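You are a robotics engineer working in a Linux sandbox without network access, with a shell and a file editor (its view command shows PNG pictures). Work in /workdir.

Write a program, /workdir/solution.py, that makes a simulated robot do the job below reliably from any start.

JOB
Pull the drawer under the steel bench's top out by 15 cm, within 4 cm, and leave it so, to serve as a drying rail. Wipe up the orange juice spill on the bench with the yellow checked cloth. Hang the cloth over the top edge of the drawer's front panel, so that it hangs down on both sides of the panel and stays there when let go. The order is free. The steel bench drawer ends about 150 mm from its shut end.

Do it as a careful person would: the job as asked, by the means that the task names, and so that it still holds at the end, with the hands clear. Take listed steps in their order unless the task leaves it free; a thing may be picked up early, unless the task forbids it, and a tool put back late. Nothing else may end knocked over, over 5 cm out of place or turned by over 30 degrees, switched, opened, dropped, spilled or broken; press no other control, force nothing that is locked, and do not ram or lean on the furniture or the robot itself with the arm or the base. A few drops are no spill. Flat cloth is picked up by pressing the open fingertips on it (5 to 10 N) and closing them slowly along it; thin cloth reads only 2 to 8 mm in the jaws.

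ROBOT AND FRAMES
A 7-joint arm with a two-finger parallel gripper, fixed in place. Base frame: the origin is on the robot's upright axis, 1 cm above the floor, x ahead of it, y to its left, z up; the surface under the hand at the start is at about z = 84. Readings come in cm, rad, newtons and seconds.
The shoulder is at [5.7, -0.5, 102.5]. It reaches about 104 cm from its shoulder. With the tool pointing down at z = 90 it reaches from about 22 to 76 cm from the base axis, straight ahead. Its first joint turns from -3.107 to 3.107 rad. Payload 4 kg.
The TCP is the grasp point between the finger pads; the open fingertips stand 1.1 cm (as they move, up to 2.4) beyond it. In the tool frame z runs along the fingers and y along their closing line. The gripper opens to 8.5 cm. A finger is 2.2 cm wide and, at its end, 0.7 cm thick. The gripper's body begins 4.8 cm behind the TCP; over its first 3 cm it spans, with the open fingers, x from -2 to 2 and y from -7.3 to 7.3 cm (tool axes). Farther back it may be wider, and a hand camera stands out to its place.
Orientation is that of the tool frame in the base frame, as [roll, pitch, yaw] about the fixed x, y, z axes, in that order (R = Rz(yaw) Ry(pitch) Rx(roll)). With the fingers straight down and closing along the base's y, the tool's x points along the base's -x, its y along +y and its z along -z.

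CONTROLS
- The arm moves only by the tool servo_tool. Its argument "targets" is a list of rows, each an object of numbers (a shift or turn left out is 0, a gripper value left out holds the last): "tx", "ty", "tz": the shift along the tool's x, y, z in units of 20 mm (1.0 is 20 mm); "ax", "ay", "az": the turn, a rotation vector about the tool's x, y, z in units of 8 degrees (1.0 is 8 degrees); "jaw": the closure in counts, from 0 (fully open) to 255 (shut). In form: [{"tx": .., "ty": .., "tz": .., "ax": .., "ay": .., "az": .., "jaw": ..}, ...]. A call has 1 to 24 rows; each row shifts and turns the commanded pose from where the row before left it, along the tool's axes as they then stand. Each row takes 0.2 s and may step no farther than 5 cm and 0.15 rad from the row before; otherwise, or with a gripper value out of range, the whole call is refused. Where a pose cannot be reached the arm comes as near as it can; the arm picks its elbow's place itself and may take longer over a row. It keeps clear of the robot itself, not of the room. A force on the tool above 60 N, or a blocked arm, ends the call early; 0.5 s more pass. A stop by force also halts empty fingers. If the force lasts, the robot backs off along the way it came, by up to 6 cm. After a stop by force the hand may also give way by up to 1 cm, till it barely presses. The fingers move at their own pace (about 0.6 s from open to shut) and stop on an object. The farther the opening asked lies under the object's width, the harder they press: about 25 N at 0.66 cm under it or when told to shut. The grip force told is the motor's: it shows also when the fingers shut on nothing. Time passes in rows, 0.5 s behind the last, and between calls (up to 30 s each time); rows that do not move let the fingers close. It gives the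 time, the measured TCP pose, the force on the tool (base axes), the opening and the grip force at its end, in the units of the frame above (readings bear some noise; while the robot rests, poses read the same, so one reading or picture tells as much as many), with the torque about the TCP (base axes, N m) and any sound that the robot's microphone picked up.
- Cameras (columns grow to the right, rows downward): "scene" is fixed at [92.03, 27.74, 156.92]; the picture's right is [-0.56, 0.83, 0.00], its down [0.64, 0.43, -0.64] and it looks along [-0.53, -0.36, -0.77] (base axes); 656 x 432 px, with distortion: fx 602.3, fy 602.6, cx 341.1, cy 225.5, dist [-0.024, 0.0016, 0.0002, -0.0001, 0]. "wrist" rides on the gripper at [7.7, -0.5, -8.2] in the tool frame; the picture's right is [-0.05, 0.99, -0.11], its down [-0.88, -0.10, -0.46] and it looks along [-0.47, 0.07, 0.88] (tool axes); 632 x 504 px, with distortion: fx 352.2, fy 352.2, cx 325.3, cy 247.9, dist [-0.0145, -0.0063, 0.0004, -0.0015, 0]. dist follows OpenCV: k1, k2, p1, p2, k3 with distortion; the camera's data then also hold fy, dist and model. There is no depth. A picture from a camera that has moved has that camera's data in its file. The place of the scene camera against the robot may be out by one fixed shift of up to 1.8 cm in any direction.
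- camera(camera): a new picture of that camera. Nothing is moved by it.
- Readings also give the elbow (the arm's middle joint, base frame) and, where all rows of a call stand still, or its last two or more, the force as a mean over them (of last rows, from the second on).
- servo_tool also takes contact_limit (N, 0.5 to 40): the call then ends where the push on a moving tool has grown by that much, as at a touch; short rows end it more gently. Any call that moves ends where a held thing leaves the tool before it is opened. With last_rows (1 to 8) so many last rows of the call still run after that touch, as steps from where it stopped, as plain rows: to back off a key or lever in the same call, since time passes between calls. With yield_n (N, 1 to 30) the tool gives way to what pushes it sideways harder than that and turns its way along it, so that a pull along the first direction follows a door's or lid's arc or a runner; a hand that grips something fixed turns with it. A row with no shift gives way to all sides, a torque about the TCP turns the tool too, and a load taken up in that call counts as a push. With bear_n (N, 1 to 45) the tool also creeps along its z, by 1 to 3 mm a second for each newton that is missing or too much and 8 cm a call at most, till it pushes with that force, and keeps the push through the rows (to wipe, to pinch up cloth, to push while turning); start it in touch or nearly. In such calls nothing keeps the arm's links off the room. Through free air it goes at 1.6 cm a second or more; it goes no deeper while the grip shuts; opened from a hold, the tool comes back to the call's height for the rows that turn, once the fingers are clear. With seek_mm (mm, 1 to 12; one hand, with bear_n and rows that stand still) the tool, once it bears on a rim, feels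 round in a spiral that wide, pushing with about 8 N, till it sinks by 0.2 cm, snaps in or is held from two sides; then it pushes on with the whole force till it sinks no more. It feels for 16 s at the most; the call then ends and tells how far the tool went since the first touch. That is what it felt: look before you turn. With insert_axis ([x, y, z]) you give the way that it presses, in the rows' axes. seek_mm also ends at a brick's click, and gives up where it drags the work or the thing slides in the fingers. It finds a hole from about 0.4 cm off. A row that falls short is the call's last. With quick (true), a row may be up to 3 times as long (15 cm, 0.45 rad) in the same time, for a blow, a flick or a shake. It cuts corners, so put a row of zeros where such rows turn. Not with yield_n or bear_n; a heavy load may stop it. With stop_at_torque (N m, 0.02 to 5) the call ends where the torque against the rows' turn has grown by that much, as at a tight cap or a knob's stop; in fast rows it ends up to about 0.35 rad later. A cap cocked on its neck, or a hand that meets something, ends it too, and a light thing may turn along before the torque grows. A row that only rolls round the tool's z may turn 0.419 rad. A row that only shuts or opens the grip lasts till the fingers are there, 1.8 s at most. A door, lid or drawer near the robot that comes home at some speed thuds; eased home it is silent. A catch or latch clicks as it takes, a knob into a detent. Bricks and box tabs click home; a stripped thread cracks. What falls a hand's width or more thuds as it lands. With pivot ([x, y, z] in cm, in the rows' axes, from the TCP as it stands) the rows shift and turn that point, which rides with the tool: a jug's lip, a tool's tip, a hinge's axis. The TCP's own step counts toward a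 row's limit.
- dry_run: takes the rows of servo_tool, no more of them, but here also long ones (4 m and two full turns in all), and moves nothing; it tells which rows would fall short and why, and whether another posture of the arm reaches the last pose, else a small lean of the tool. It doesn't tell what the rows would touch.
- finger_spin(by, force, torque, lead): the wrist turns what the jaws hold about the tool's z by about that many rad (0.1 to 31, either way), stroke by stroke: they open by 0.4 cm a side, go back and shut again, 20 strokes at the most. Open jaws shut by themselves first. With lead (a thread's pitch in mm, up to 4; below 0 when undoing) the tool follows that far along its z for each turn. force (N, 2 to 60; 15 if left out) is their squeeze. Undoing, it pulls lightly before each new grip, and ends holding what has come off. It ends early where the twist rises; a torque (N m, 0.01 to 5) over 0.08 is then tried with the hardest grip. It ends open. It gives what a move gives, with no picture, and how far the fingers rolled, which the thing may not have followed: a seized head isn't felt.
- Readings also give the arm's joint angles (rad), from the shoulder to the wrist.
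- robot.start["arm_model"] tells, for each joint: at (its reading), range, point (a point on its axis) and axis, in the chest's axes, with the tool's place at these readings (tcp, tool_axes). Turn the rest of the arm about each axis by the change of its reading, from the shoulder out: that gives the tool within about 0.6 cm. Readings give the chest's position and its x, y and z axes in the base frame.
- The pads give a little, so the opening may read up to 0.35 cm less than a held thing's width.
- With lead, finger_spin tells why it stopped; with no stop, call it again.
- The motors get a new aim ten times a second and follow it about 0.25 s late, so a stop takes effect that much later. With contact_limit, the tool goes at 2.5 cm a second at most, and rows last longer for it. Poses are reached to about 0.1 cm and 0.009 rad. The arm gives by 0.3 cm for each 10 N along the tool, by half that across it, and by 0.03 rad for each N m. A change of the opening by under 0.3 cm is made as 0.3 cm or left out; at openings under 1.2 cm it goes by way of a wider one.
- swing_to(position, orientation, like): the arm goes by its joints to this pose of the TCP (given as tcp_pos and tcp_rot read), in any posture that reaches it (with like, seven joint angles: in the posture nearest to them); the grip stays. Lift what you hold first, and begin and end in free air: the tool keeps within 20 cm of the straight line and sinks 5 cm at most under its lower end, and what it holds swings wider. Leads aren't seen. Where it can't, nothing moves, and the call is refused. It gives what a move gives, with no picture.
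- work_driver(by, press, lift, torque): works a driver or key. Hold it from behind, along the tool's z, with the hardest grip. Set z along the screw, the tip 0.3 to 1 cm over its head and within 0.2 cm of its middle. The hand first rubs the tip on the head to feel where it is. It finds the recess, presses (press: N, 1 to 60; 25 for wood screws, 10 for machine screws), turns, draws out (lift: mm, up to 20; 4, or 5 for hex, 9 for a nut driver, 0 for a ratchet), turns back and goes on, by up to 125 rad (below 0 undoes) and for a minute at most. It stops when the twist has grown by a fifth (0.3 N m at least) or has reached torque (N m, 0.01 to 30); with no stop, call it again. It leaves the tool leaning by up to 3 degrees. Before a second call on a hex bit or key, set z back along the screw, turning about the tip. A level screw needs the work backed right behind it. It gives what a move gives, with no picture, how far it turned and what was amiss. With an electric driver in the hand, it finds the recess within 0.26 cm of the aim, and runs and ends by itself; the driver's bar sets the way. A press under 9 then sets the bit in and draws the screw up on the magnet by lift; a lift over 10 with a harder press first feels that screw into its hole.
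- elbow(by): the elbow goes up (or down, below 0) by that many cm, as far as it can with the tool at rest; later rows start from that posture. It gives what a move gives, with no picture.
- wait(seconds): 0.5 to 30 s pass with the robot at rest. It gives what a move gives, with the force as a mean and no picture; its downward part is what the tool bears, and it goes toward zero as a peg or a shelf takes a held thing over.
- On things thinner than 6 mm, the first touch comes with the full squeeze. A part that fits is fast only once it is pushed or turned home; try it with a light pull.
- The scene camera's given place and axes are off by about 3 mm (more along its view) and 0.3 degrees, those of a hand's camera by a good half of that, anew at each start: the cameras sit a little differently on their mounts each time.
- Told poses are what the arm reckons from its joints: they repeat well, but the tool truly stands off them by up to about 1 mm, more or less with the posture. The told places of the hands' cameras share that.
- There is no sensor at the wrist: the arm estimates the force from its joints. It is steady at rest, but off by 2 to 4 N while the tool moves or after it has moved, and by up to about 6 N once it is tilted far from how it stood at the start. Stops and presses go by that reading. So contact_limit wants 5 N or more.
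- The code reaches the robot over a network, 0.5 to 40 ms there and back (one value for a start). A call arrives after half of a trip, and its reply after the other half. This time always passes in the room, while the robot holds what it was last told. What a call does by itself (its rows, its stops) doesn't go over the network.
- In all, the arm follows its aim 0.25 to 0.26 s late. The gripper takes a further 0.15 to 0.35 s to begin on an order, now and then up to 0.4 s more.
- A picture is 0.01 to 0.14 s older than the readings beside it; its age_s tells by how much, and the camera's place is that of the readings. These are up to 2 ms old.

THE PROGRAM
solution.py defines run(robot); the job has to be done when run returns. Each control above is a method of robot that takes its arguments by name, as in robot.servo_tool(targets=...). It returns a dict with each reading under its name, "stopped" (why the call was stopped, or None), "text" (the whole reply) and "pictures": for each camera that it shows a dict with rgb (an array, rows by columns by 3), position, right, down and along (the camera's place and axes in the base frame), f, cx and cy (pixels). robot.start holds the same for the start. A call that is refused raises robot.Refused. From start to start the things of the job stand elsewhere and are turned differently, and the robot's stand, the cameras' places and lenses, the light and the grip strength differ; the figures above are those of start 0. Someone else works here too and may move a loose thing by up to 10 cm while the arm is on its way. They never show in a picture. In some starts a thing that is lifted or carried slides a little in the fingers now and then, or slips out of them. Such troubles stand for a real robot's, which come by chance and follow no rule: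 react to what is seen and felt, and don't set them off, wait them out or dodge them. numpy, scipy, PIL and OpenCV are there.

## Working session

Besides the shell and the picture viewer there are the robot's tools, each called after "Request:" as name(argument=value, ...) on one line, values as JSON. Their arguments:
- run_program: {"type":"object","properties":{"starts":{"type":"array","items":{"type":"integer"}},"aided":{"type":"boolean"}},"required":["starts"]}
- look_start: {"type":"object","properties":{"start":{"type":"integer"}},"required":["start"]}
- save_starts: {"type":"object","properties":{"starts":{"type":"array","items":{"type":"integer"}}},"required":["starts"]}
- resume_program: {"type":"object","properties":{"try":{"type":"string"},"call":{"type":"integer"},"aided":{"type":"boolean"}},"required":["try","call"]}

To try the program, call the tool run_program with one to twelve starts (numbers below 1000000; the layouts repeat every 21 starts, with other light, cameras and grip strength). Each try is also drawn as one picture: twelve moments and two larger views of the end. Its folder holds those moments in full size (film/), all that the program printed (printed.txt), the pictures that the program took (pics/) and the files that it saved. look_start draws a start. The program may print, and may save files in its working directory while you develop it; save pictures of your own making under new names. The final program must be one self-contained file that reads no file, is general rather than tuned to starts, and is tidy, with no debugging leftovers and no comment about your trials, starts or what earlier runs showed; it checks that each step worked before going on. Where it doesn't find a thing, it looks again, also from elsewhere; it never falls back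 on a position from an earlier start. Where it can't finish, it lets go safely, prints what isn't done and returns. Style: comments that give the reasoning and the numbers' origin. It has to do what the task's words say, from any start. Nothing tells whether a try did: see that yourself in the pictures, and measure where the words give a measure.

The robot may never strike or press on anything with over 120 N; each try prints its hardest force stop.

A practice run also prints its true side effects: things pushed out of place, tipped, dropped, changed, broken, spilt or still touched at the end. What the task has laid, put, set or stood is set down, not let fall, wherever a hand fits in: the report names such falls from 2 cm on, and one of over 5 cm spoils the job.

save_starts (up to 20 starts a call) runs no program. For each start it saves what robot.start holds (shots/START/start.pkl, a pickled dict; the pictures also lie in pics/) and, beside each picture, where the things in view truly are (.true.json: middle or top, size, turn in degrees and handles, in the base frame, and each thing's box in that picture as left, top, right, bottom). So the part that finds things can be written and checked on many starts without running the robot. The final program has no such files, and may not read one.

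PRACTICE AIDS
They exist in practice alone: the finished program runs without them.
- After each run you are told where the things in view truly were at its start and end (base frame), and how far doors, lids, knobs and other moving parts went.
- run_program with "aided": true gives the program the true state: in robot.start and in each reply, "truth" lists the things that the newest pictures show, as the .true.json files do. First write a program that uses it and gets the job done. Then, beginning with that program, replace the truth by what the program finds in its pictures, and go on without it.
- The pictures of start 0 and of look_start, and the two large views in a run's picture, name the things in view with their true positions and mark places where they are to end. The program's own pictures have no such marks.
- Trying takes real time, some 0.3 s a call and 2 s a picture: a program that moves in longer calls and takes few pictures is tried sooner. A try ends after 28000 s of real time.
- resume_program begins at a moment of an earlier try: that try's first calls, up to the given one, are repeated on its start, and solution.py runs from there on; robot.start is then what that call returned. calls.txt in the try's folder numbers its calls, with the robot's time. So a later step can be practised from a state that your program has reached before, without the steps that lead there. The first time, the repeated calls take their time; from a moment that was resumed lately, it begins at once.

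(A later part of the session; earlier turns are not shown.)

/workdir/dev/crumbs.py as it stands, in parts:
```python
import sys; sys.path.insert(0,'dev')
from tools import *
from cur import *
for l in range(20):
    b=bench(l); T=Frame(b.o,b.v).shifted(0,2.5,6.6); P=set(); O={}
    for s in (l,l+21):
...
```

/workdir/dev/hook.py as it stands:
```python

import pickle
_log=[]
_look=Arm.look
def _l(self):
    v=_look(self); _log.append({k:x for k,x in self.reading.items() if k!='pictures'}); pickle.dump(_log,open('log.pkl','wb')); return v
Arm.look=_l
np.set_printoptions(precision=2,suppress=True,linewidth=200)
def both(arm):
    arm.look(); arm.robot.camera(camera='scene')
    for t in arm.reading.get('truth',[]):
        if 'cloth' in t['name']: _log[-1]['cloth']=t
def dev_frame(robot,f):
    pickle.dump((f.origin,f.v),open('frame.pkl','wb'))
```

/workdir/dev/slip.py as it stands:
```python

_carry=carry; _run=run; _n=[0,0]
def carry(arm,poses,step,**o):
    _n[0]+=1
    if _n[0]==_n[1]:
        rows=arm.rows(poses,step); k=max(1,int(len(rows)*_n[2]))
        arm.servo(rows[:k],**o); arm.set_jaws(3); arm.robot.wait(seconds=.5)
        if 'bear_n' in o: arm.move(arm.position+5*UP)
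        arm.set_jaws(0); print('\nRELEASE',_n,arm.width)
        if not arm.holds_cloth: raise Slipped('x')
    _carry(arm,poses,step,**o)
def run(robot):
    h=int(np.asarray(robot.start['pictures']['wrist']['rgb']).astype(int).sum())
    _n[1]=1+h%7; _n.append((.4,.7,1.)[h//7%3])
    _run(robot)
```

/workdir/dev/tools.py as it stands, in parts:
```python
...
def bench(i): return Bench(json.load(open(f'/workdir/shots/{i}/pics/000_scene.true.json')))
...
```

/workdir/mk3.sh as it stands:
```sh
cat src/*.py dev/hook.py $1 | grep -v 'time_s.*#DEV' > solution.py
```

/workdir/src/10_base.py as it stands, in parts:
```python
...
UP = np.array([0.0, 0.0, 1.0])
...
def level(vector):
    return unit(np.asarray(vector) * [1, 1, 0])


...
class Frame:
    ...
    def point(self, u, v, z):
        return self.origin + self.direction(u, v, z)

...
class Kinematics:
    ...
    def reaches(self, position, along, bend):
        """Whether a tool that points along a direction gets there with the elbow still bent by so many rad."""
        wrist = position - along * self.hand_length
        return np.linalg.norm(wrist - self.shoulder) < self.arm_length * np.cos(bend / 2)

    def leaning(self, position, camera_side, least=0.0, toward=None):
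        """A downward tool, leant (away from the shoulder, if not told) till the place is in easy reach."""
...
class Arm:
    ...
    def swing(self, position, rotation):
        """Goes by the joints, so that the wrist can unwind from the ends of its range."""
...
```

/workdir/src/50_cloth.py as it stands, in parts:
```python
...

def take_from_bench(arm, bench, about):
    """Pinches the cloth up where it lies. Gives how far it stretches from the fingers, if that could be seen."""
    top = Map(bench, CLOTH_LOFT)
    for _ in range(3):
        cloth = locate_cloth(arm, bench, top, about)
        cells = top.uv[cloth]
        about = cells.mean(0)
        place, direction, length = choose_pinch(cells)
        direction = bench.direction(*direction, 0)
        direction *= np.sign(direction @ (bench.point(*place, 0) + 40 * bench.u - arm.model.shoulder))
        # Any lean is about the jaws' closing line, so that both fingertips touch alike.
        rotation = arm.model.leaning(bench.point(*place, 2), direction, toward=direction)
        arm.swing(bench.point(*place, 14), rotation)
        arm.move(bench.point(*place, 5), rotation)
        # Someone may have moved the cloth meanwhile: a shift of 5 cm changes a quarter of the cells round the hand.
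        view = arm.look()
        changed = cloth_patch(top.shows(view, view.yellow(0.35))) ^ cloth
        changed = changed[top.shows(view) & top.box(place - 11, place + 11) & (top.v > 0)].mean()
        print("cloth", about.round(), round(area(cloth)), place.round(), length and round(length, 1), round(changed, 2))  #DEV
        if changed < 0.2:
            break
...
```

```bash
cd /workdir && python3 - <<'E'
s=open('src/50_cloth.py').read()
a=s.index("        direction = bench.direction(*direction, 0)"); z=s.index("        arm.swing(bench.point(*place, 14), rotation)")
s=s[:a]+'''        rotation = pinching_tool(arm.model, bench.point(*place, 2), bench.direction(*direction, 0))
'''+s[z:]
s=s.replace('''def take_from_bench(''','''def pinching_tool(model, position, direction):
    """A tool whose jaws close square to a direction. It leans only along it, so that both fingertips touch alike."""
    outward = level(position - model.shoulder)
    direction = direction * np.copysign(1, direction @ outward)
    # A lean that is more than 60 degrees off the arm's line adds too little reach.
    if direction @ outward < 0.5 and not model.reaches(position, -UP, 0.6):
        direction = outward
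    return model.leaning(position, direction, toward=direction)


def take_from_bench(''')
open('src/50_cloth.py','w').write(s)
s=open('dev/slip.py').read()
s=s.replace("    _n[0]+=1\n","""    import sys
    f=sys._getframe(1).f_code.co_name
    _n[0]+=1
    if _n[1]>5 and _n[0]<50: _n[0]=(6 if len(poses)==2 else 7) if f=='hang' else 0
""").replace("        rows=arm.rows","        _n[0]=50; rows=arm.rows")
open('dev/slip.py','w').write(s)
E
sh mk3.sh dev/slip.py; python3 -c "import solution"
```

```text
(no output)
```

Request:
run_program(starts=[0,19,11,23,15,2,10,16])

```text
start 0: the program ran to its end; ended at 22 s after 12 calls; force stops 0; side effects: none; picture: runs/024_start0/film.png
truly, at the start (base frame, cm): steel bench drawer middle [81.3, 1.1, 69.9], slid to 0.0 (shut 0.0, open 60.5); cleaning cloth middle [53.3, 15.6, 84.3], its own corners [[29.8, 13.3, 83.8], [55.0, -7.1, 83.8], [75.8, 17.6, 84.3], [50.7, 37.9, 84.6]], 100% lying open; bread crumb middle [58.5, 35.4, 84.4], turned 150.0 degrees; bread crumb middle [57.3, 41.1, 84.4], turned 90.0 degrees; bread crumb middle [64.4, 37.6, 84.3], turned 77.0 degrees; used paper cup middle [84.0, 7.6, 87.0], turned -67.0 degrees; pump bottle of dish soap middle [80.1, 31.1, 90.9], turned -42.0 degrees
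truly, at the end (base frame, cm): steel bench drawer middle [81.3, 1.1, 69.9], slid to 0.0 (shut 0.0, open 60.5); cleaning cloth middle [53.3, 15.6, 84.3], its own corners [[29.8, 13.3, 83.8], [55.0, -7.1, 83.8], [75.8, 17.6, 84.3], [50.7, 37.9, 84.6]], 100% lying open
truly, parts that move: steel bench drawer slides from 0 (shut) to 605 (open) mm: 0 at the start, 0 to 0 on the way, 0 at the end
Gave up: the bench top's height could not be measured.
Not done: hanging the cloth over the drawer's front; pulling the drawer out; wiping up the juice

start 19: the program ran to its end; ended at 244 s after 140 calls; force stops 0; side effects: none; picture: runs/024_start19/film.png
truly, at the start (base frame, cm): steel bench drawer middle [70.6, 49.2, 71.6], slid to 0.0 (shut 0.0, open 60.5); cleaning cloth middle [39.3, 45.2, 86.1], its own corners [[21.3, 30.0, 85.5], [53.6, 27.5, 85.6], [56.6, 59.7, 86.1], [24.5, 62.1, 86.3]], 100% lying open
truly, at the end (base frame, cm): steel bench drawer middle [69.6, 34.4, 71.6], slid to 14.88 (shut 0.0, open 60.5); cleaning cloth middle [62.4, 16.7, 76.3], its own corners [[63.1, 8.1, 66.3], [64.6, 17.5, 73.0], [56.9, 23.1, 68.1], [58.9, 18.2, 74.2]], 18% lying open; used paper cup middle [67.2, 58.6, 88.7], turned -45.0 degrees; teaspoon middle [55.1, 29.5, 68.4], turned 86.0 degrees; teaspoon middle [51.4, 30.5, 68.4], turned 95.0 degrees; teaspoon middle [58.9, 29.2, 68.4], turned 86.0 degrees; teaspoon middle [62.6, 29.0, 68.4], turned 86.0 degrees; teaspoon middle [66.3, 28.7, 68.4], turned 86.0 degrees; fork middle [71.3, 30.4, 68.7], turned 86.0 degrees; fork middle [75.1, 30.1, 68.7], turned 86.0 degrees; lid middle [45.8, 74.8, 106.8], turned -57.0 degrees; pump bottle of dish soap pump middle [54.6, 76.4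, 101.6], slid to -0.0 (shut 0.0, open 1.3); water bottle middle [45.8, 74.8, 96.4], turned -57.0 degrees; fork middle [78.9, 29.9, 68.7], turned 86.0 degrees
truly, parts that move: steel bench drawer slides from 0 (shut) to 605 (open) mm: 0 at the start, 0 to 148.8 on the way, 148.8 at the end; cleaning pail handle turns from 93 (shut) to -93 (open) degrees: 93 at the start, 93 to 93 on the way, 93 at the end; pump bottle of dish soap pump slides from 0 (shut) to 13 (open) mm: -0 at the start, -0 to -0 on the way, -0 at the end
fit 0.38 0.83 0.49 0.89 home [-33.04  17.18  -0.85]
out 14.9
cloth [-31.  15.] 1006 [-17.  15.] 33.7 0.03

RELEASE [50, 1, 1.0] 0.0
SLIPPED at [-31.  24.  21.]
fallen None
cloth [-37.  20.] 434 [-38.   5.] None 0.01
0.45 0.45 cloth [-33.  14.] 458 [-13.  13.] 38.1 0.02
7.07 SLIPPED at [-39.  20.  42.]
fallen None
cloth [-33.  14.] 458 [-13.  13.] 38.1 0.02
7.07 SLIPPED at [-39.  20.  42.]
fallen None
cloth [-33.  14.] 458 [-13.  13.] 38.3 0.02
0.45 0.45 0.4 0.45 0.45 left 19.2
0.45 0.4 0.45 0.45 left 0.0
0.45 0.4 hangs [ 5.47 15.57  0.  ]
Done.

start 11: the program ran to its end; ended at 188 s after 98 calls; force stops 0; side effects: none; picture: runs/024_start11/film.png
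truly, at the start (base frame, cm): steel bench drawer middle [82.6, -13.0, 69.9], slid to 0.0 (shut 0.0, open 60.5); cleaning cloth middle [58.7, 7.5, 84.4], its own corners [[35.3, 10.7, 83.8], [55.1, -14.9, 83.8], [81.0, 4.4, 84.3], [61.2, 29.8, 84.6]], 100% lying open
truly, at the end (base frame, cm): steel bench drawer middle [71.3, -21.9, 69.9], slid to 14.41 (shut 0.0, open 60.5); cleaning cloth middle [50.7, -29.0, 76.5], its own corners [[57.6, -25.6, 66.2], [49.5, -33.7, 79.4], [47.7, -32.2, 78.7], [54.5, -22.4, 67.8]], 15% lying open; used paper cup middle [86.2, -4.2, 87.0], turned 6.0 degrees; teaspoon middle [59.2, -12.8, 66.7], turned 36.0 degrees; teaspoon middle [55.6, -11.4, 66.7], turned 38.0 degrees; teaspoon middle [63.1, -14.7, 66.7], turned 27.0 degrees; teaspoon middle [58.4, -20.6, 66.7], turned 25.0 degrees; teaspoon middle [64.7, -23.0, 66.7], turned 38.0 degrees; fork middle [69.5, -25.9, 67.0], turned 38.0 degrees; fork middle [71.9, -28.9, 67.0], turned 38.0 degrees; fork middle [74.2, -31.8, 67.0], turned 38.0 degrees
truly, parts that move: steel bench drawer slides from 0 (shut) to 605 (open) mm: 0 at the start, 0 to 144.1 on the way, 144.1 at the end; cleaning pail handle turns from 93 (shut) to -93 (open) degrees: 93 at the start, 93 to 93 on the way, 93 at the end; pump bottle of dish soap pump slides from 0 (shut) to 13 (open) mm: -0 at the start, -0 to -0 on the way, -0 at the end
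fit 0.41 0.78 0.51 0.88 home [-31.64  13.88   0.85]
out 14.4
cloth [-31.  15.] 982 [-17.  14.] 33.8 0.03
0.83 0.83 
RELEASE [50, 3, 0.4] 0.0
SLIPPED at [-5. 15.  8.]
fallen None
cloth [-9.  7.] 179 [-3. 16.] None 0.08
0.64 0.64 cloth [-33.  12.] 362 [-19.  11.] 32.6 0.03
1.02 0.99 0.99 0.99 0.99 left 0.0
0.99 0.96 hangs [5.77 7.28 0.  ]
Done.

start 23: the program ran to its end; ended at 215 s after 116 calls; force stops 0; side effects: none; picture: runs/024_start23/film.png
truly, at the start (base frame, cm): steel bench drawer middle [84.9, 2.0, 69.9], slid to 0.0 (shut 0.0, open 60.5); cleaning cloth middle [57.2, 17.0, 84.4], its own corners [[33.7, 15.1, 83.9], [58.5, -5.7, 83.9], [79.7, 18.7, 84.4], [55.0, 39.3, 85.0]], 100% lying open
truly, at the end (base frame, cm): steel bench drawer middle [75.6, -9.3, 69.9], slid to 14.66 (shut 0.0, open 60.5); cleaning cloth middle [60.6, -19.2, 73.8], its own corners [[64.8, -8.1, 66.3], [67.9, -23.8, 70.3], [54.8, -29.4, 70.9], [64.6, -21.4, 68.1]], 21% lying open; used paper cup middle [90.5, 9.0, 87.0], turned -75.0 degrees; teaspoon middle [60.9, -4.7, 66.7], turned 50.0 degrees; teaspoon middle [58.0, -2.3, 66.7], turned 50.0 degrees; teaspoon middle [63.9, -7.2, 66.7], turned 50.0 degrees; teaspoon middle [66.7, -9.6, 66.7], turned 50.0 degrees; teaspoon middle [69.6, -11.9, 66.7], turned 50.0 degrees; fork middle [74.7, -13.5, 67.1], turned 50.0 degrees; fork middle [77.6, -16.0, 67.1], turned 50.0 degrees; pump bottle of dish soap middle [84.9, 31.5, 91.0], turned -61.0 degrees; fork middle [80.5, -18.4, 67.1], turned 50.0 degrees
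truly, parts that move: steel bench drawer slides from 0 (shut) to 605 (open) mm: 0 at the start, 0 to 146.6 on the way, 146.6 at the end; cleaning pail handle turns from 93 (shut) to -93 (open) degrees: 93 at the start, 93 to 93 on the way, 93 at the end; pump bottle of dish soap pump slides from 0 (shut) to 13 (open) mm: -0 at the start, -0 to -0 on the way, -0 at the end
fit 0.39 0.8 0.49 0.89 home [-34.35  14.26   0.45]
out 14.6
cloth [-31.  15.] 991 [-17.  15.] 33.3 0.03
0.8 0.8 0.8 
RELEASE [50, 4, 1.0] 0.0
SLIPPED at [ 8.  8. 36.]
fallen None
short 4
cloth [9. 8.] 165 [2. 9.] None 0.05
0.93 0.88 cloth [-27.  12.] 232 [-37.  12.] None 0.02
0.45 0.45 cloth [-34.  13.] 305 [-16.  12.] 31.5 0.01
0.68 0.68 0.65 0.68 0.68 left 0.0
0.68 0.6 hangs [ 4.54 12.39  0.  ]
Done.

start 15: the program ran to its end; ended at 181 s after 89 calls; force stops 0; side effects: none; picture: runs/024_start15/film.png
truly, at the start (base frame, cm): steel bench drawer middle [84.3, -13.7, 70.7], slid to 0.0 (shut 0.0, open 60.5); cleaning cloth middle [59.2, 5.4, 85.1], its own corners [[35.7, 7.2, 84.6], [56.9, -17.2, 84.6], [81.7, 3.6, 85.1], [60.4, 27.8, 85.8]], 100% lying open; bread crumb middle [68.0, 21.2, 85.2], turned 129.0 degrees; lid middle [79.8, 23.8, 105.8], turned -103.0 degrees; water bottle middle [79.8, 23.8, 95.5], turned -103.0 degrees
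truly, at the end (base frame, cm): steel bench drawer middle [65.4, -30.4, 70.7], slid to 25.22 (shut 0.0, open 60.5); cleaning cloth middle [65.2, -6.2, 86.9], its own corners [[64.0, 6.8, 85.2], [65.4, 0.2, 85.1], [61.5, -6.8, 85.5], [59.2, -6.0, 85.1]], 21% lying open; teaspoon middle [58.9, -31.9, 67.4], turned 41.0 degrees; teaspoon middle [57.2, -29.8, 67.4], turned 54.0 degrees; teaspoon middle [54.5, -26.8, 67.4], turned 47.0 degrees; teaspoon middle [52.5, -24.2, 67.4], turned 51.0 degrees; teaspoon middle [49.4, -21.9, 67.4], turned 51.0 degrees; fork middle [63.8, -34.5, 67.8], turned 41.0 degrees; fork middle [66.3, -37.3, 67.8], turned 41.0 degrees; fork middle [68.8, -40.1, 67.8], turned 41.0 degrees; fork middle [71.4, -43.0, 67.8], turned 41.0 degrees; fork middle [73.9, -45.8, 67.8], turned 41.0 degrees
truly, parts that move: steel bench drawer slides from 0 (shut) to 605 (open) mm: 0 at the start, 0 to 252.2 on the way, 252.2 at the end; cleaning pail handle turns from 93 (shut) to -93 (open) degrees: 93 at the start, 93 to 93 on the way, 93 at the end; pump bottle of dish soap pump slides from 0 (shut) to 13 (open) mm: -0 at the start, -0 to -0 on the way, -0 at the end
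fit 0.43 0.79 0.51 0.88 home [-31.61  15.1   -0.05]
out 15.1
cloth [-31.  15.] 999 [-17.  14.] 33.9 0.03
0.8 0.8 0.76 0.8 
RELEASE [50, 5, 1.0] 0.0
SLIPPED at [-13.  -4.  38.]
fallen [-13.  -8. -17.]
out 25.1
fallen [-13. -18. -17.]
0.96 0.96 fallen None
Gave up: the arm did not get where it was sent.
Not done: hanging the cloth over the drawer's front; pulling the drawer out; wiping up the juice

start 2: the program ran to its end; ended at 233 s after 117 calls; force stops 0; side effects: none; picture: runs/024_start2/film.png
truly, at the start (base frame, cm): steel bench drawer middle [84.9, 2.0, 69.9], slid to 0.0 (shut 0.0, open 60.5); cleaning cloth middle [57.2, 17.0, 84.4], its own corners [[33.7, 15.1, 83.9], [58.5, -5.6, 83.9], [79.7, 18.7, 84.4], [55.0, 39.3, 85.0]], 100% lying open
truly, at the end (base frame, cm): steel bench drawer middle [75.5, -9.4, 69.9], slid to 14.82 (shut 0.0, open 60.5); cleaning cloth middle [58.8, -22.3, 75.2], its own corners [[65.1, -18.0, 66.3], [60.9, -27.6, 68.3], [59.9, -27.4, 63.5], [69.9, -24.2, 71.6]], 19% lying open; bread crumb middle [60.4, 20.4, 84.4], turned 7.0 degrees; bread crumb middle [62.8, 23.8, 84.4], turned 64.0 degrees; bread crumb middle [63.9, 27.6, 84.4], turned 32.0 degrees; teaspoon middle [60.8, -4.8, 66.7], turned 50.0 degrees; teaspoon middle [63.6, -7.2, 66.7], turned 50.0 degrees; teaspoon middle [57.9, -2.4, 66.7], turned 50.0 degrees; bread crumb middle [69.4, 30.3, 84.4], turned 63.0 degrees; bread crumb middle [60.3, 31.1, 84.4], turned 92.0 degrees; teaspoon middle [69.3, -11.9, 66.7], turned 50.0 degrees; bread crumb middle [66.0, 32.0, 84.4], turned 94.0 degrees; fork middle [74.6, -13.7, 67.1], turned 50.0 degrees; fork middle [77.5, -16.1, 67.1], turned 50.0 degrees; pump bottle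 of dish soap middle [84.9, 31.5, 91.0], turned -61.0 degrees; bread crumb middle [70.0, 36.4, 84.3], turned 74.0 degrees
truly, parts that move: steel bench drawer slides from 0 (shut) to 605 (open) mm: 0 at the start, 0 to 148.2 on the way, 148.2 at the end; cleaning pail handle turns from 93 (shut) to -93 (open) degrees: 93 at the start, 93 to 93 on the way, 93 at the end; pump bottle of dish soap pump slides from 0 (shut) to 13 (open) mm: -0 at the start, -0 to -0 on the way, -0 at the end
fit 0.41 0.87 0.49 0.85 home [-30.33  14.45   0.75]
out 14.7
cloth [-30.  15.] 978 [-17.  15.] 33.7 0.03
0.57 0.57 0.57 0.57 0.57 left 0.88
0.57 0.57 0.57 0.51 left 0.0
0.51 
RELEASE [50, 7, 0.7] 0.0
SLIPPED at [ -4. -26.   1.]
fallen [ -5. -14.  -5.]
1.2 1.2 fallen None
cloth [-19.  14.] 236 [-29.  16.] None 0.06
0.72 0.69 cloth [-27.  14.] 390 [-12.  12.] 28.2 0.06
0.93 0.93 0.87 hangs [4.96 3.26 0.  ]
Done.

start 10: the program ran to its end; ended at 265 s after 140 calls; force stops 0; side effects: none; picture: runs/024_start10/film.png
truly, at the start (base frame, cm): steel bench drawer middle [58.6, -61.2, 70.3], slid to 0.0 (shut 0.0, open 60.5); cleaning cloth middle [51.6, -30.5, 84.7], its own corners [[34.7, -14.0, 84.2], [35.4, -46.3, 84.2], [67.7, -46.2, 84.7], [66.9, -14.0, 85.2]], 100% lying open; bread crumb middle [71.3, -24.6, 84.6], turned 22.0 degrees; bread crumb middle [75.3, -16.7, 84.8], turned 62.0 degrees; bread crumb middle [75.8, -24.2, 84.7], turned 21.0 degrees; bread crumb middle [74.5, -30.2, 84.8], turned 73.0 degrees; pump bottle of dish soap pump middle [81.2, -36.1, 100.3], slid to -0.0 (shut 0.0, open 1.3); lid middle [85.6, -25.7, 105.4], turned -109.0 degrees
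truly, at the end (base frame, cm): steel bench drawer middle [44.1, -61.6, 70.3], slid to 14.54 (shut 0.0, open 60.5); cleaning cloth middle [23.3, -56.7, 75.8], its own corners [[29.9, -56.6, 68.3], [22.2, -60.5, 71.1], [18.7, -60.8, 65.5], [31.9, -60.9, 73.4]], 16% lying open; used paper cup middle [69.9, -52.6, 87.4], turned -124.0 degrees; teaspoon middle [37.8, -47.5, 67.0], turned 2.0 degrees; teaspoon middle [36.3, -43.9, 67.0], turned 4.0 degrees; teaspoon middle [37.9, -51.2, 67.0], turned 2.0 degrees; teaspoon middle [38.0, -54.9, 67.0], turned 2.0 degrees; teaspoon middle [38.2, -58.6, 67.0], turned 2.0 degrees; fork middle [40.3, -63.7, 67.4], turned 2.0 degrees; fork middle [40.4, -67.5, 67.4], turned 2.0 degrees; pump bottle of dish soap middle [80.6, -36.8, 91.3], turned -132.0 degrees; fork middle [40.5, -71.3, 67.4], turned 2.0 degrees
truly, parts that move: steel bench drawer slides from 0 (shut) to 605 (open) mm: 0 at the start, 0 to 145.4 on the way, 145.4 at the end; pump bottle of dish soap pump slides from 0 (shut) to 13 (open) mm: -0 at the start, -0 to -0 on the way, -0 at the end; cleaning pail handle turns from 93 (shut) to -93 (open) degrees: 93 at the start, 93 to 93 on the way, 93 at the end
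fit 0.41 0.77 0.47 0.87 home [-31.32  16.04   0.55]
out 14.7
cloth [-31.  15.] 1023 [-17.  15.] 33.8 0.02
0.72 0.72 0.72 0.72 0.72 left 0.0
0.72 
RELEASE [50, 7, 0.7] 0.0
SLIPPED at [ -4. -26.   1.]
fallen [ -6. -14.  -5.]
1.57 1.57 fallen None
cloth [-19.  12.] 271 [-28.  15.] None 0.04
0.61 0.61 cloth [-27.  16.] 371 [-12.  14.] 31.3 0.14
2.96 2.96 2.96 hangs [0. 0. 0.]
fallen None
cloth [-28.  16.] 362 [-16.  16.] 27.0 0.01
1.19 1.19 1.16 hangs [9.75 7.72 0.  ]
Done.

start 16: the program ran to its end; ended at 509 s after 302 calls; force stops 0; side effects: crumb on the floor; crumb on the floor; cloth on the floor; picture: runs/024_start16/film.png
truly, at the start (base frame, cm): steel bench drawer middle [63.1, -57.3, 70.3], slid to 0.0 (shut 0.0, open 60.5); cleaning cloth middle [54.1, -27.1, 84.8], its own corners [[36.2, -11.8, 84.3], [39.0, -44.0, 84.3], [71.2, -41.8, 84.8], [68.3, -9.8, 85.0]], 100% lying open
truly, at the end (base frame, cm): steel bench drawer middle [48.4, -58.7, 70.3], slid to 14.75 (shut 0.0, open 60.5); used paper cup middle [72.9, -52.8, 87.4], turned -62.0 degrees; used fork middle [75.6, -68.2, 85.6], turned -89.0 degrees; bread crumb middle [61.4, -27.9, 84.8], turned -23.0 degrees
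truly, parts that move: steel bench drawer slides from 0 (shut) to 605 (open) mm: 0 at the start, 0 to 249.9 on the way, 147.5 at the end; cleaning pail handle turns from 93 (shut) to -93 (open) degrees: 93 at the start, 93 to 93 on the way, 93 at the end; pump bottle of dish soap pump slides from 0 (shut) to 13 (open) mm: -0 at the start, -0 to -0 on the way, -0 at the end
fit 0.44 0.81 0.53 0.83 home [-31.43  13.2    0.45]
out 15.2
cloth [-31.  15.] 1004 [-17.  14.] 34.0 0.02
0.68 0.73 0.68 0.73 0.68 left 6.28
0.73 0.68 0.73 0.68 left 0.0

RELEASE [50, 6, 0.7] 0.0
SLIPPED at [-4. -6. 27.]
fallen [ -5.  -8. -17.]
out 25.1
fallen [ -5. -18. -17.]
1.84 1.81 fallen None
out 14.8
cloth [-20.  10.] 211 [-12.  11.] None 0.13
0.76 0.76 cloth [-35.  10.] 399 [-17.  10.] 36.0 0.13
4.0 SLIPPED at [-41.  16.  40.]
fallen None
cloth [-35.  11.] 409 [-18.  11.] 34.6 0.15
6.05 SLIPPED at [-41.  16.  38.]
fallen None
cloth [-35.  10.] 411 [-17.  11.] 35.4 0.12
5.05 SLIPPED at [-41.  16.  39.]
fallen None
cloth [-35.  10.] 411 [-17.  11.] 35.4 0.13
6.89 SLIPPED at [-41.  16.  39.]
fallen None
cloth [-35.  10.] 411 [-17.  11.] 35.4 0.14
5.97 SLIPPED at [-41.  15.  39.]
fallen None
cloth [-35.  10.] 411 [-17.  11.] 35.4 0.14
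4.13 SLIPPED at [-41.  16.  39.]
fallen None
cloth [-35.  10.] 411 [-18.  11.] 35.1 0.14
6.08 SLIPPED at [-41.  16.  39.]
fallen None
cloth [-35.  10.] 410 [-17.  11.] 35.2 0.14
5.99 SLIPPED at [-41.  16.  39.]
fallen None
cloth [-35.  10.] 410 [-17.  11.] 35.2 0.14
0.49 0.49 0.49 hangs [0. 0. 0.]
fallen None
short 6
Gave up: the cloth was not found on the bench.
Not done: hanging the cloth over the drawer's front
```

```bash
cd /workdir && ls && wc -l src/*.py && cat src/10_base.py src/15_const.py
```

```text
dev
last.sh
m1.png
m2.png
mk.py
mk2.py
mk3.sh
mont.py
pics
runs
shots
solution.py
src
src_v1
start0
  288 src/10_base.py
   18 src/15_const.py
  194 src/20_survey.py
   51 src/30_drawer.py
   75 src/40_top.py
  236 src/50_cloth.py
   45 src/60_main.py
  907 total
from contextlib import suppress
from functools import cached_property
from itertools import product

import cv2
import numpy as np
from scipy import ndimage
from scipy.spatial.transform import Rotation

UP = np.array([0.0, 0.0, 1.0])


class Failed(Exception):
    """A step could not be done."""


class Slipped(Failed):
    """The cloth is not in the fingers."""


def unit(vector):
    vector = np.asarray(vector, float)
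    return vector / np.linalg.norm(vector)


def level(vector):
    return unit(np.asarray(vector) * [1, 1, 0])


def tool_axes(along, camera_side):
    """The tool's rotation with the fingers along one direction and the camera toward another."""
    z = unit(along)
    x = unit(camera_side - z * (camera_side @ z))
    return np.column_stack([x, np.cross(z, x), z])


def closure(opening):
    return round(255 * (1 - opening / OPEN))


def disc(radius):
    return cv2.getStructuringElement(cv2.MORPH_ELLIPSE, (2 * radius + 1,) * 2)


class Frame:
    """An upright frame: u to the right, v ahead, z up."""

    def __init__(self, origin, ahead):
        self.origin = np.asarray(origin, float)
        self.v = level(ahead)
        self.u = np.cross(self.v, UP)
        self.axes = np.array([self.u, self.v, UP])

    def direction(self, u, v, z):
        return np.stack(np.broadcast_arrays(u, v, z), -1) @ self.axes

    def point(self, u, v, z):
        return self.origin + self.direction(u, v, z)

    def local(self, point):
        return (np.asarray(point) - self.origin) @ self.axes.T

    def shifted(self, u, v, z):
        return Frame(self.point(u, v, z), self.v)


class View:
    """A white-balanced picture with its camera model."""

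    def __init__(self, picture):
        self.position = np.array(picture["position"], float)
        self.axes = np.array([picture["right"], picture["down"], picture["along"]], float)
        self.focal = np.array([picture["f"], picture.get("fy", picture["f"])])
        self.centre = np.array([picture["cx"], picture["cy"]])
        self.dist = np.array(picture.get("dist", np.zeros(5)), float)
        raw = np.asarray(picture["rgb"], np.float32) / 255
        rgb = raw
        # Steel and floor fill most of any picture, so the pale, unclipped pixels tell the cast.
        for paleness in (0.25, 0.12):
            some = rgb[::4, ::4]
            high, low = some.max(2), some.min(2)
            grey = some[(high - low < paleness * high) & (low > 0.2) & (raw[::4, ::4].max(2) < 0.96)]
            if len(grey) > 100:
                rgb = rgb / np.median(grey / grey.mean(1, keepdims=True), 0)
        self.rgb = rgb.astype(np.float32)
        self.grey = raw.mean(2)
        self.hue, self.saturation, self.value = cv2.split(
            cv2.cvtColor(cv2.GaussianBlur(self.rgb, (0, 0), 0.7), cv2.COLOR_RGB2HSV))
        self.free = np.ones(self.grey.shape, np.uint8)

    def project(self, points):
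        """Pixels of base-frame points; far outside the picture for those behind or beside the lens."""
        seen = (np.asarray(points, float) - self.position) @ self.axes.T
        depth = np.maximum(seen[..., 2], 1e-3)
        x, y = seen[..., 0] / depth, seen[..., 1] / depth
        r2 = x * x + y * y
        k1, k2, p1, p2, k3 = self.dist
        # The lens polynomial holds only out to the picture's corners.
        inside = r2 < 3
        r2 = r2 * inside
        gain = 1 + r2 * (k1 + r2 * (k2 + r2 * k3))
        x, y = (x * gain + inside * (2 * p1 * x * y + p2 * (r2 + 2 * x * x)),
                y * gain + inside * (2 * p2 * x * y + p1 * (r2 + 2 * y * y)))
        return np.clip(np.stack([x, y], -1) * self.focal + self.centre, -9000, 9000).astype(np.float32)

    def sample(self, points, *layers):
        """Each layer's values at a 2-D grid of points; 0 outside the picture."""
        pixels = self.project(points)
        return [cv2.remap(np.asarray(layer, np.float32), pixels, None, cv2.INTER_LINEAR) for layer in layers]

    def hide_gripper(self, position, rotation, width):
        """Marks the fingers and the gripper's body (the data sheet's sizes and 0.4 cm) as not free."""
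        half = width / 2
        parts = [[(x, y, z) for x, z in ((-4, -4.6), (2.1, -4.6), (2.1, -7.5)) for y in (-7.5, 7.5)]]
        for side in (-1, 1):
            pad = [(x, side * y, 2.8 - 0.15 * width) for x in (-1.5, 1.5) for y in (half - 0.4, half + 1.4)]
            links = [(x, side * y, -4.4) for x in (-2.4, 2.4) for y in (half - 1.0, half + 4.0)]
            parts.append(pad + links)
        for part in parts:
            pixels = self.project(position + np.array(part) @ rotation.T).astype(np.int32)
            cv2.fillConvexPoly(self.free, cv2.convexHull(pixels), 0)

    def yellow(self, saturation, value=0.25):
        """The cloth's checks: their hue is 46 to 58 degrees, that of the juice under 42."""
        return (self.hue > 43) & (self.hue < 68) & (self.saturation > saturation) & (self.value > value)

    def orange(self, saturation):
        """Juice on steel has a hue of 24 to 41 degrees, by the light."""
        return (self.hue > 17) & (self.hue < 47) & (self.saturation > saturation) & (self.value > 0.35)

    @cached_property
    def bare(self):
        """Where neither gripper nor cloth is seen: the cloth's stripes would pass for edges of the bench."""
        cloth = cv2.morphologyEx(self.yellow(0.45).astype(np.uint8), cv2.MORPH_CLOSE, disc(8))
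        return self.free * (1 - cv2.dilate(cloth, disc(3)))


class Kinematics:
    """The arm's model, used to keep to one posture (elbow up) and to know the reach."""

    def __init__(self, reading):
        model = reading["arm_model"]
        chest = np.array(reading["chest position"])
        self.zero = np.array(model["at"])
        self.points = np.array(model["point"]) + chest
        self.axes = np.array([unit(axis) for axis in model["axis"]])
        self.tcp = np.array(model["tcp"]) + chest
        self.tool = Rotation.from_matrix(np.array(model["tool_axes"]).T).as_matrix()
        self.shoulder = np.r_[self.points[0, :2], self.points[1, 2]]
        self.hand_length = np.linalg.norm(self.tcp - self.points[5])
        self.arm_length = np.linalg.norm(np.diff(self.points[1::2], axis=0), axis=1).sum()

    def forward(self, joints):
        turn, shift, points, axes = np.eye(3), np.zeros(3), [], []
        steps = Rotation.from_rotvec(self.axes * (joints - self.zero)[:, None]).as_matrix()
        for point, axis, step in zip(self.points, self.axes, steps):
            points.append(turn @ point + shift)
            axes.append(turn @ axis)
            shift = shift + turn @ (point - step @ point)
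            turn = turn @ step
        return turn @ self.tcp + shift, turn @ self.tool, np.array(points), np.array(axes)

    def posture(self, position, rotation):
        """Joint angles for a pose with the third joint at 0, which keeps the elbow over the arm's line."""
        out = position - rotation[:, 2] * self.hand_length - self.shoulder
        joints = np.array([np.arctan2(out[1], out[0]), 0.6, 0.0, 1.4, 0.0, 1.0, 0.0])
        for _ in range(60):
            at, turned, points, axes = self.forward(joints)
            # 30 cm count as much as a radian.
            error = np.r_[(position - at) / 30, Rotation.from_matrix(rotation @ turned.T).as_rotvec()]
            jacobian = np.vstack([np.cross(axes, at - points).T / 30, axes.T])
            jacobian[:, 2] = 0
            step = jacobian.T @ np.linalg.solve(jacobian @ jacobian.T + 1e-3 * np.eye(6), error)
            if np.abs(step).max() < 1e-3:
                break
            joints += step * min(1.0, 0.4 / np.abs(step).max())
            joints[3] = max(joints[3], 0.1)
        return np.clip((joints + np.pi) % (2 * np.pi) - np.pi, -3.0, 3.0)

    def reaches(self, position, along, bend):
        """Whether a tool that points along a direction gets there with the elbow still bent by so many rad."""
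        wrist = position - along * self.hand_length
        return np.linalg.norm(wrist - self.shoulder) < self.arm_length * np.cos(bend / 2)

    def leaning(self, position, camera_side, least=0.0, toward=None):
        """A downward tool, leant (away from the shoulder, if not told) till the place is in easy reach."""
        toward = level(position - self.shoulder if toward is None else toward)
        for lean in np.arange(least, 1.6, 0.02):
            along = toward * np.sin(lean) - UP * np.cos(lean)
            if self.reaches(position, along, 0.6):
                break
        return tool_axes(along, camera_side)


class Arm:
    """Moves in base-frame poses and keeps the latest reading."""

    def __init__(self, robot):
        self.robot = robot
        self.reading = robot.start
        self.model = Kinematics(robot.start)
        camera = View(robot.start["pictures"]["wrist"])
        self.camera_offset = (camera.position - self.position) @ self.rotation
        self.camera_axes = Rotation.from_matrix(camera.axes @ self.rotation).as_matrix()

    @property
    def position(self):
        return np.array(self.reading["tcp_pos"], float)

    @property
    def rotation(self):
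        return Rotation.from_euler("xyz", self.reading["tcp_rot"]).as_matrix()

    @property
    def width(self):
        return self.reading["width"]

    @property
    def holds_cloth(self):
        """Jaws that are shut on nothing read 0, on cloth 0.2 cm or more."""
        return 0.15 < self.width < 3.5

    def rows(self, poses, step, turn=0.12):
        """Straight lines through the poses, cut into rows of at most step cm and turn rad."""
        at, turned, rows = self.position, self.rotation, []
        for position, rotation in poses:
            shift = position - at
            spin = np.zeros(3) if rotation is None else Rotation.from_matrix(turned.T @ rotation).as_rotvec()
            count = int(np.ceil(max(np.linalg.norm(shift) / step, np.linalg.norm(spin) / turn, 1)))
            for _ in range(count):
                # A row's units are 2 cm and 8 degrees.
                values = np.r_[shift @ turned / 2, np.degrees(spin) / 8] / count
                rows.append(dict(zip(("tx", "ty", "tz", "ax", "ay", "az"), values.tolist())))
                turned = turned @ Rotation.from_rotvec(spin / count).as_matrix()
            at = position
        return rows

    def servo(self, rows, **options):
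        """Runs the rows, 24 to a call; False if something stopped them."""
        for first in range(0, len(rows), 24):
            self.reading = self.robot.servo_tool(targets=rows[first:first + 24], **options)
            if self.reading["stopped"]:
                return False
        return True

    def follow(self, poses, step=3.0, **options):
        return self.servo(self.rows(poses, step), **options)

    def move(self, position, rotation=None, step=3.0, **options):
        return self.follow([(position, rotation)], step, **options)

    def set_jaws(self, opening):
        self.servo([{"jaw": closure(opening)}])

    def swing(self, position, rotation):
        """Goes by the joints, so that the wrist can unwind from the ends of its range."""
        for share in (0.25, 0.35, 0.5, 1.0):
            try:
                self.reading = self.robot.swing_to(
                    position=position.tolist(), orientation=Rotation.from_matrix(rotation).as_euler("xyz").tolist(),
                    like=self.model.posture(position, rotation).tolist())
                break
            except self.robot.Refused:
                # A part of the way in straight rows gives the planner another pose to begin from.
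                spin = Rotation.from_matrix(self.rotation.T @ rotation).as_rotvec()
                self.move(self.position + share * (position - self.position),
                          self.rotation @ Rotation.from_rotvec(share * spin).as_matrix())
        if np.linalg.norm(self.position - position) > 2:
            raise Failed("the arm did not get where it was sent")

    def look(self):
        view = View(self.robot.camera(camera="wrist")["pictures"]["wrist"])
        view.hide_gripper(self.position, self.rotation, self.width)
        return view

    def look_from(self, eye, target, upward):
        """A picture toward target with upward at its top, from eye or as near to it as the arm reaches."""
        inward = level(self.model.shoulder - eye)
        for short in range(0, 40, 2):
            along = unit(target - eye - short * inward)
            down = -unit(upward - along * (upward @ along))
            rotation = np.column_stack([np.cross(down, along), down, along]) @ self.camera_axes
            position = eye + short * inward - rotation @ self.camera_offset
            if self.model.reaches(position, rotation[:, 2], 0.3):
                break
        if short: print("short", short)  #DEV
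        self.swing(position, rotation)
        return self.look()
BENCH_LINES = [(0.2, 0.0), (0.2, -4.7)]
DRAWER_LINES = [(-2.6, -5.2), (-2.6, -7.5), (0.6, -19.5)]
GRIP_Z = -6.45
PANEL_FRONT, PANEL_FOOT, PANEL_WIDTH = 0.6, -19.5, 47.0
TOP_ABOUT = 85.0
CLOTH_LOFT = 0.65
LIP_FRONT = -2.5
DRAWER_OUT = 15.0
PANEL_BACK, PANEL_TOP = 2.5, -5.1
CUTLERY_TOP = -16.7
FINGERTIP = 2.4
CELL = 0.2
LIP_HEIGHT = 2.35
OPEN, HALF_OPEN = 8.5, 3.8
LONGEST = 43.0
SHORTEST = 26.0
HANG_U = -3.0
DRAWER, WIPE, HANG = "pulling the drawer out", "wiping up the juice", "hanging the cloth over the drawer's front"
```

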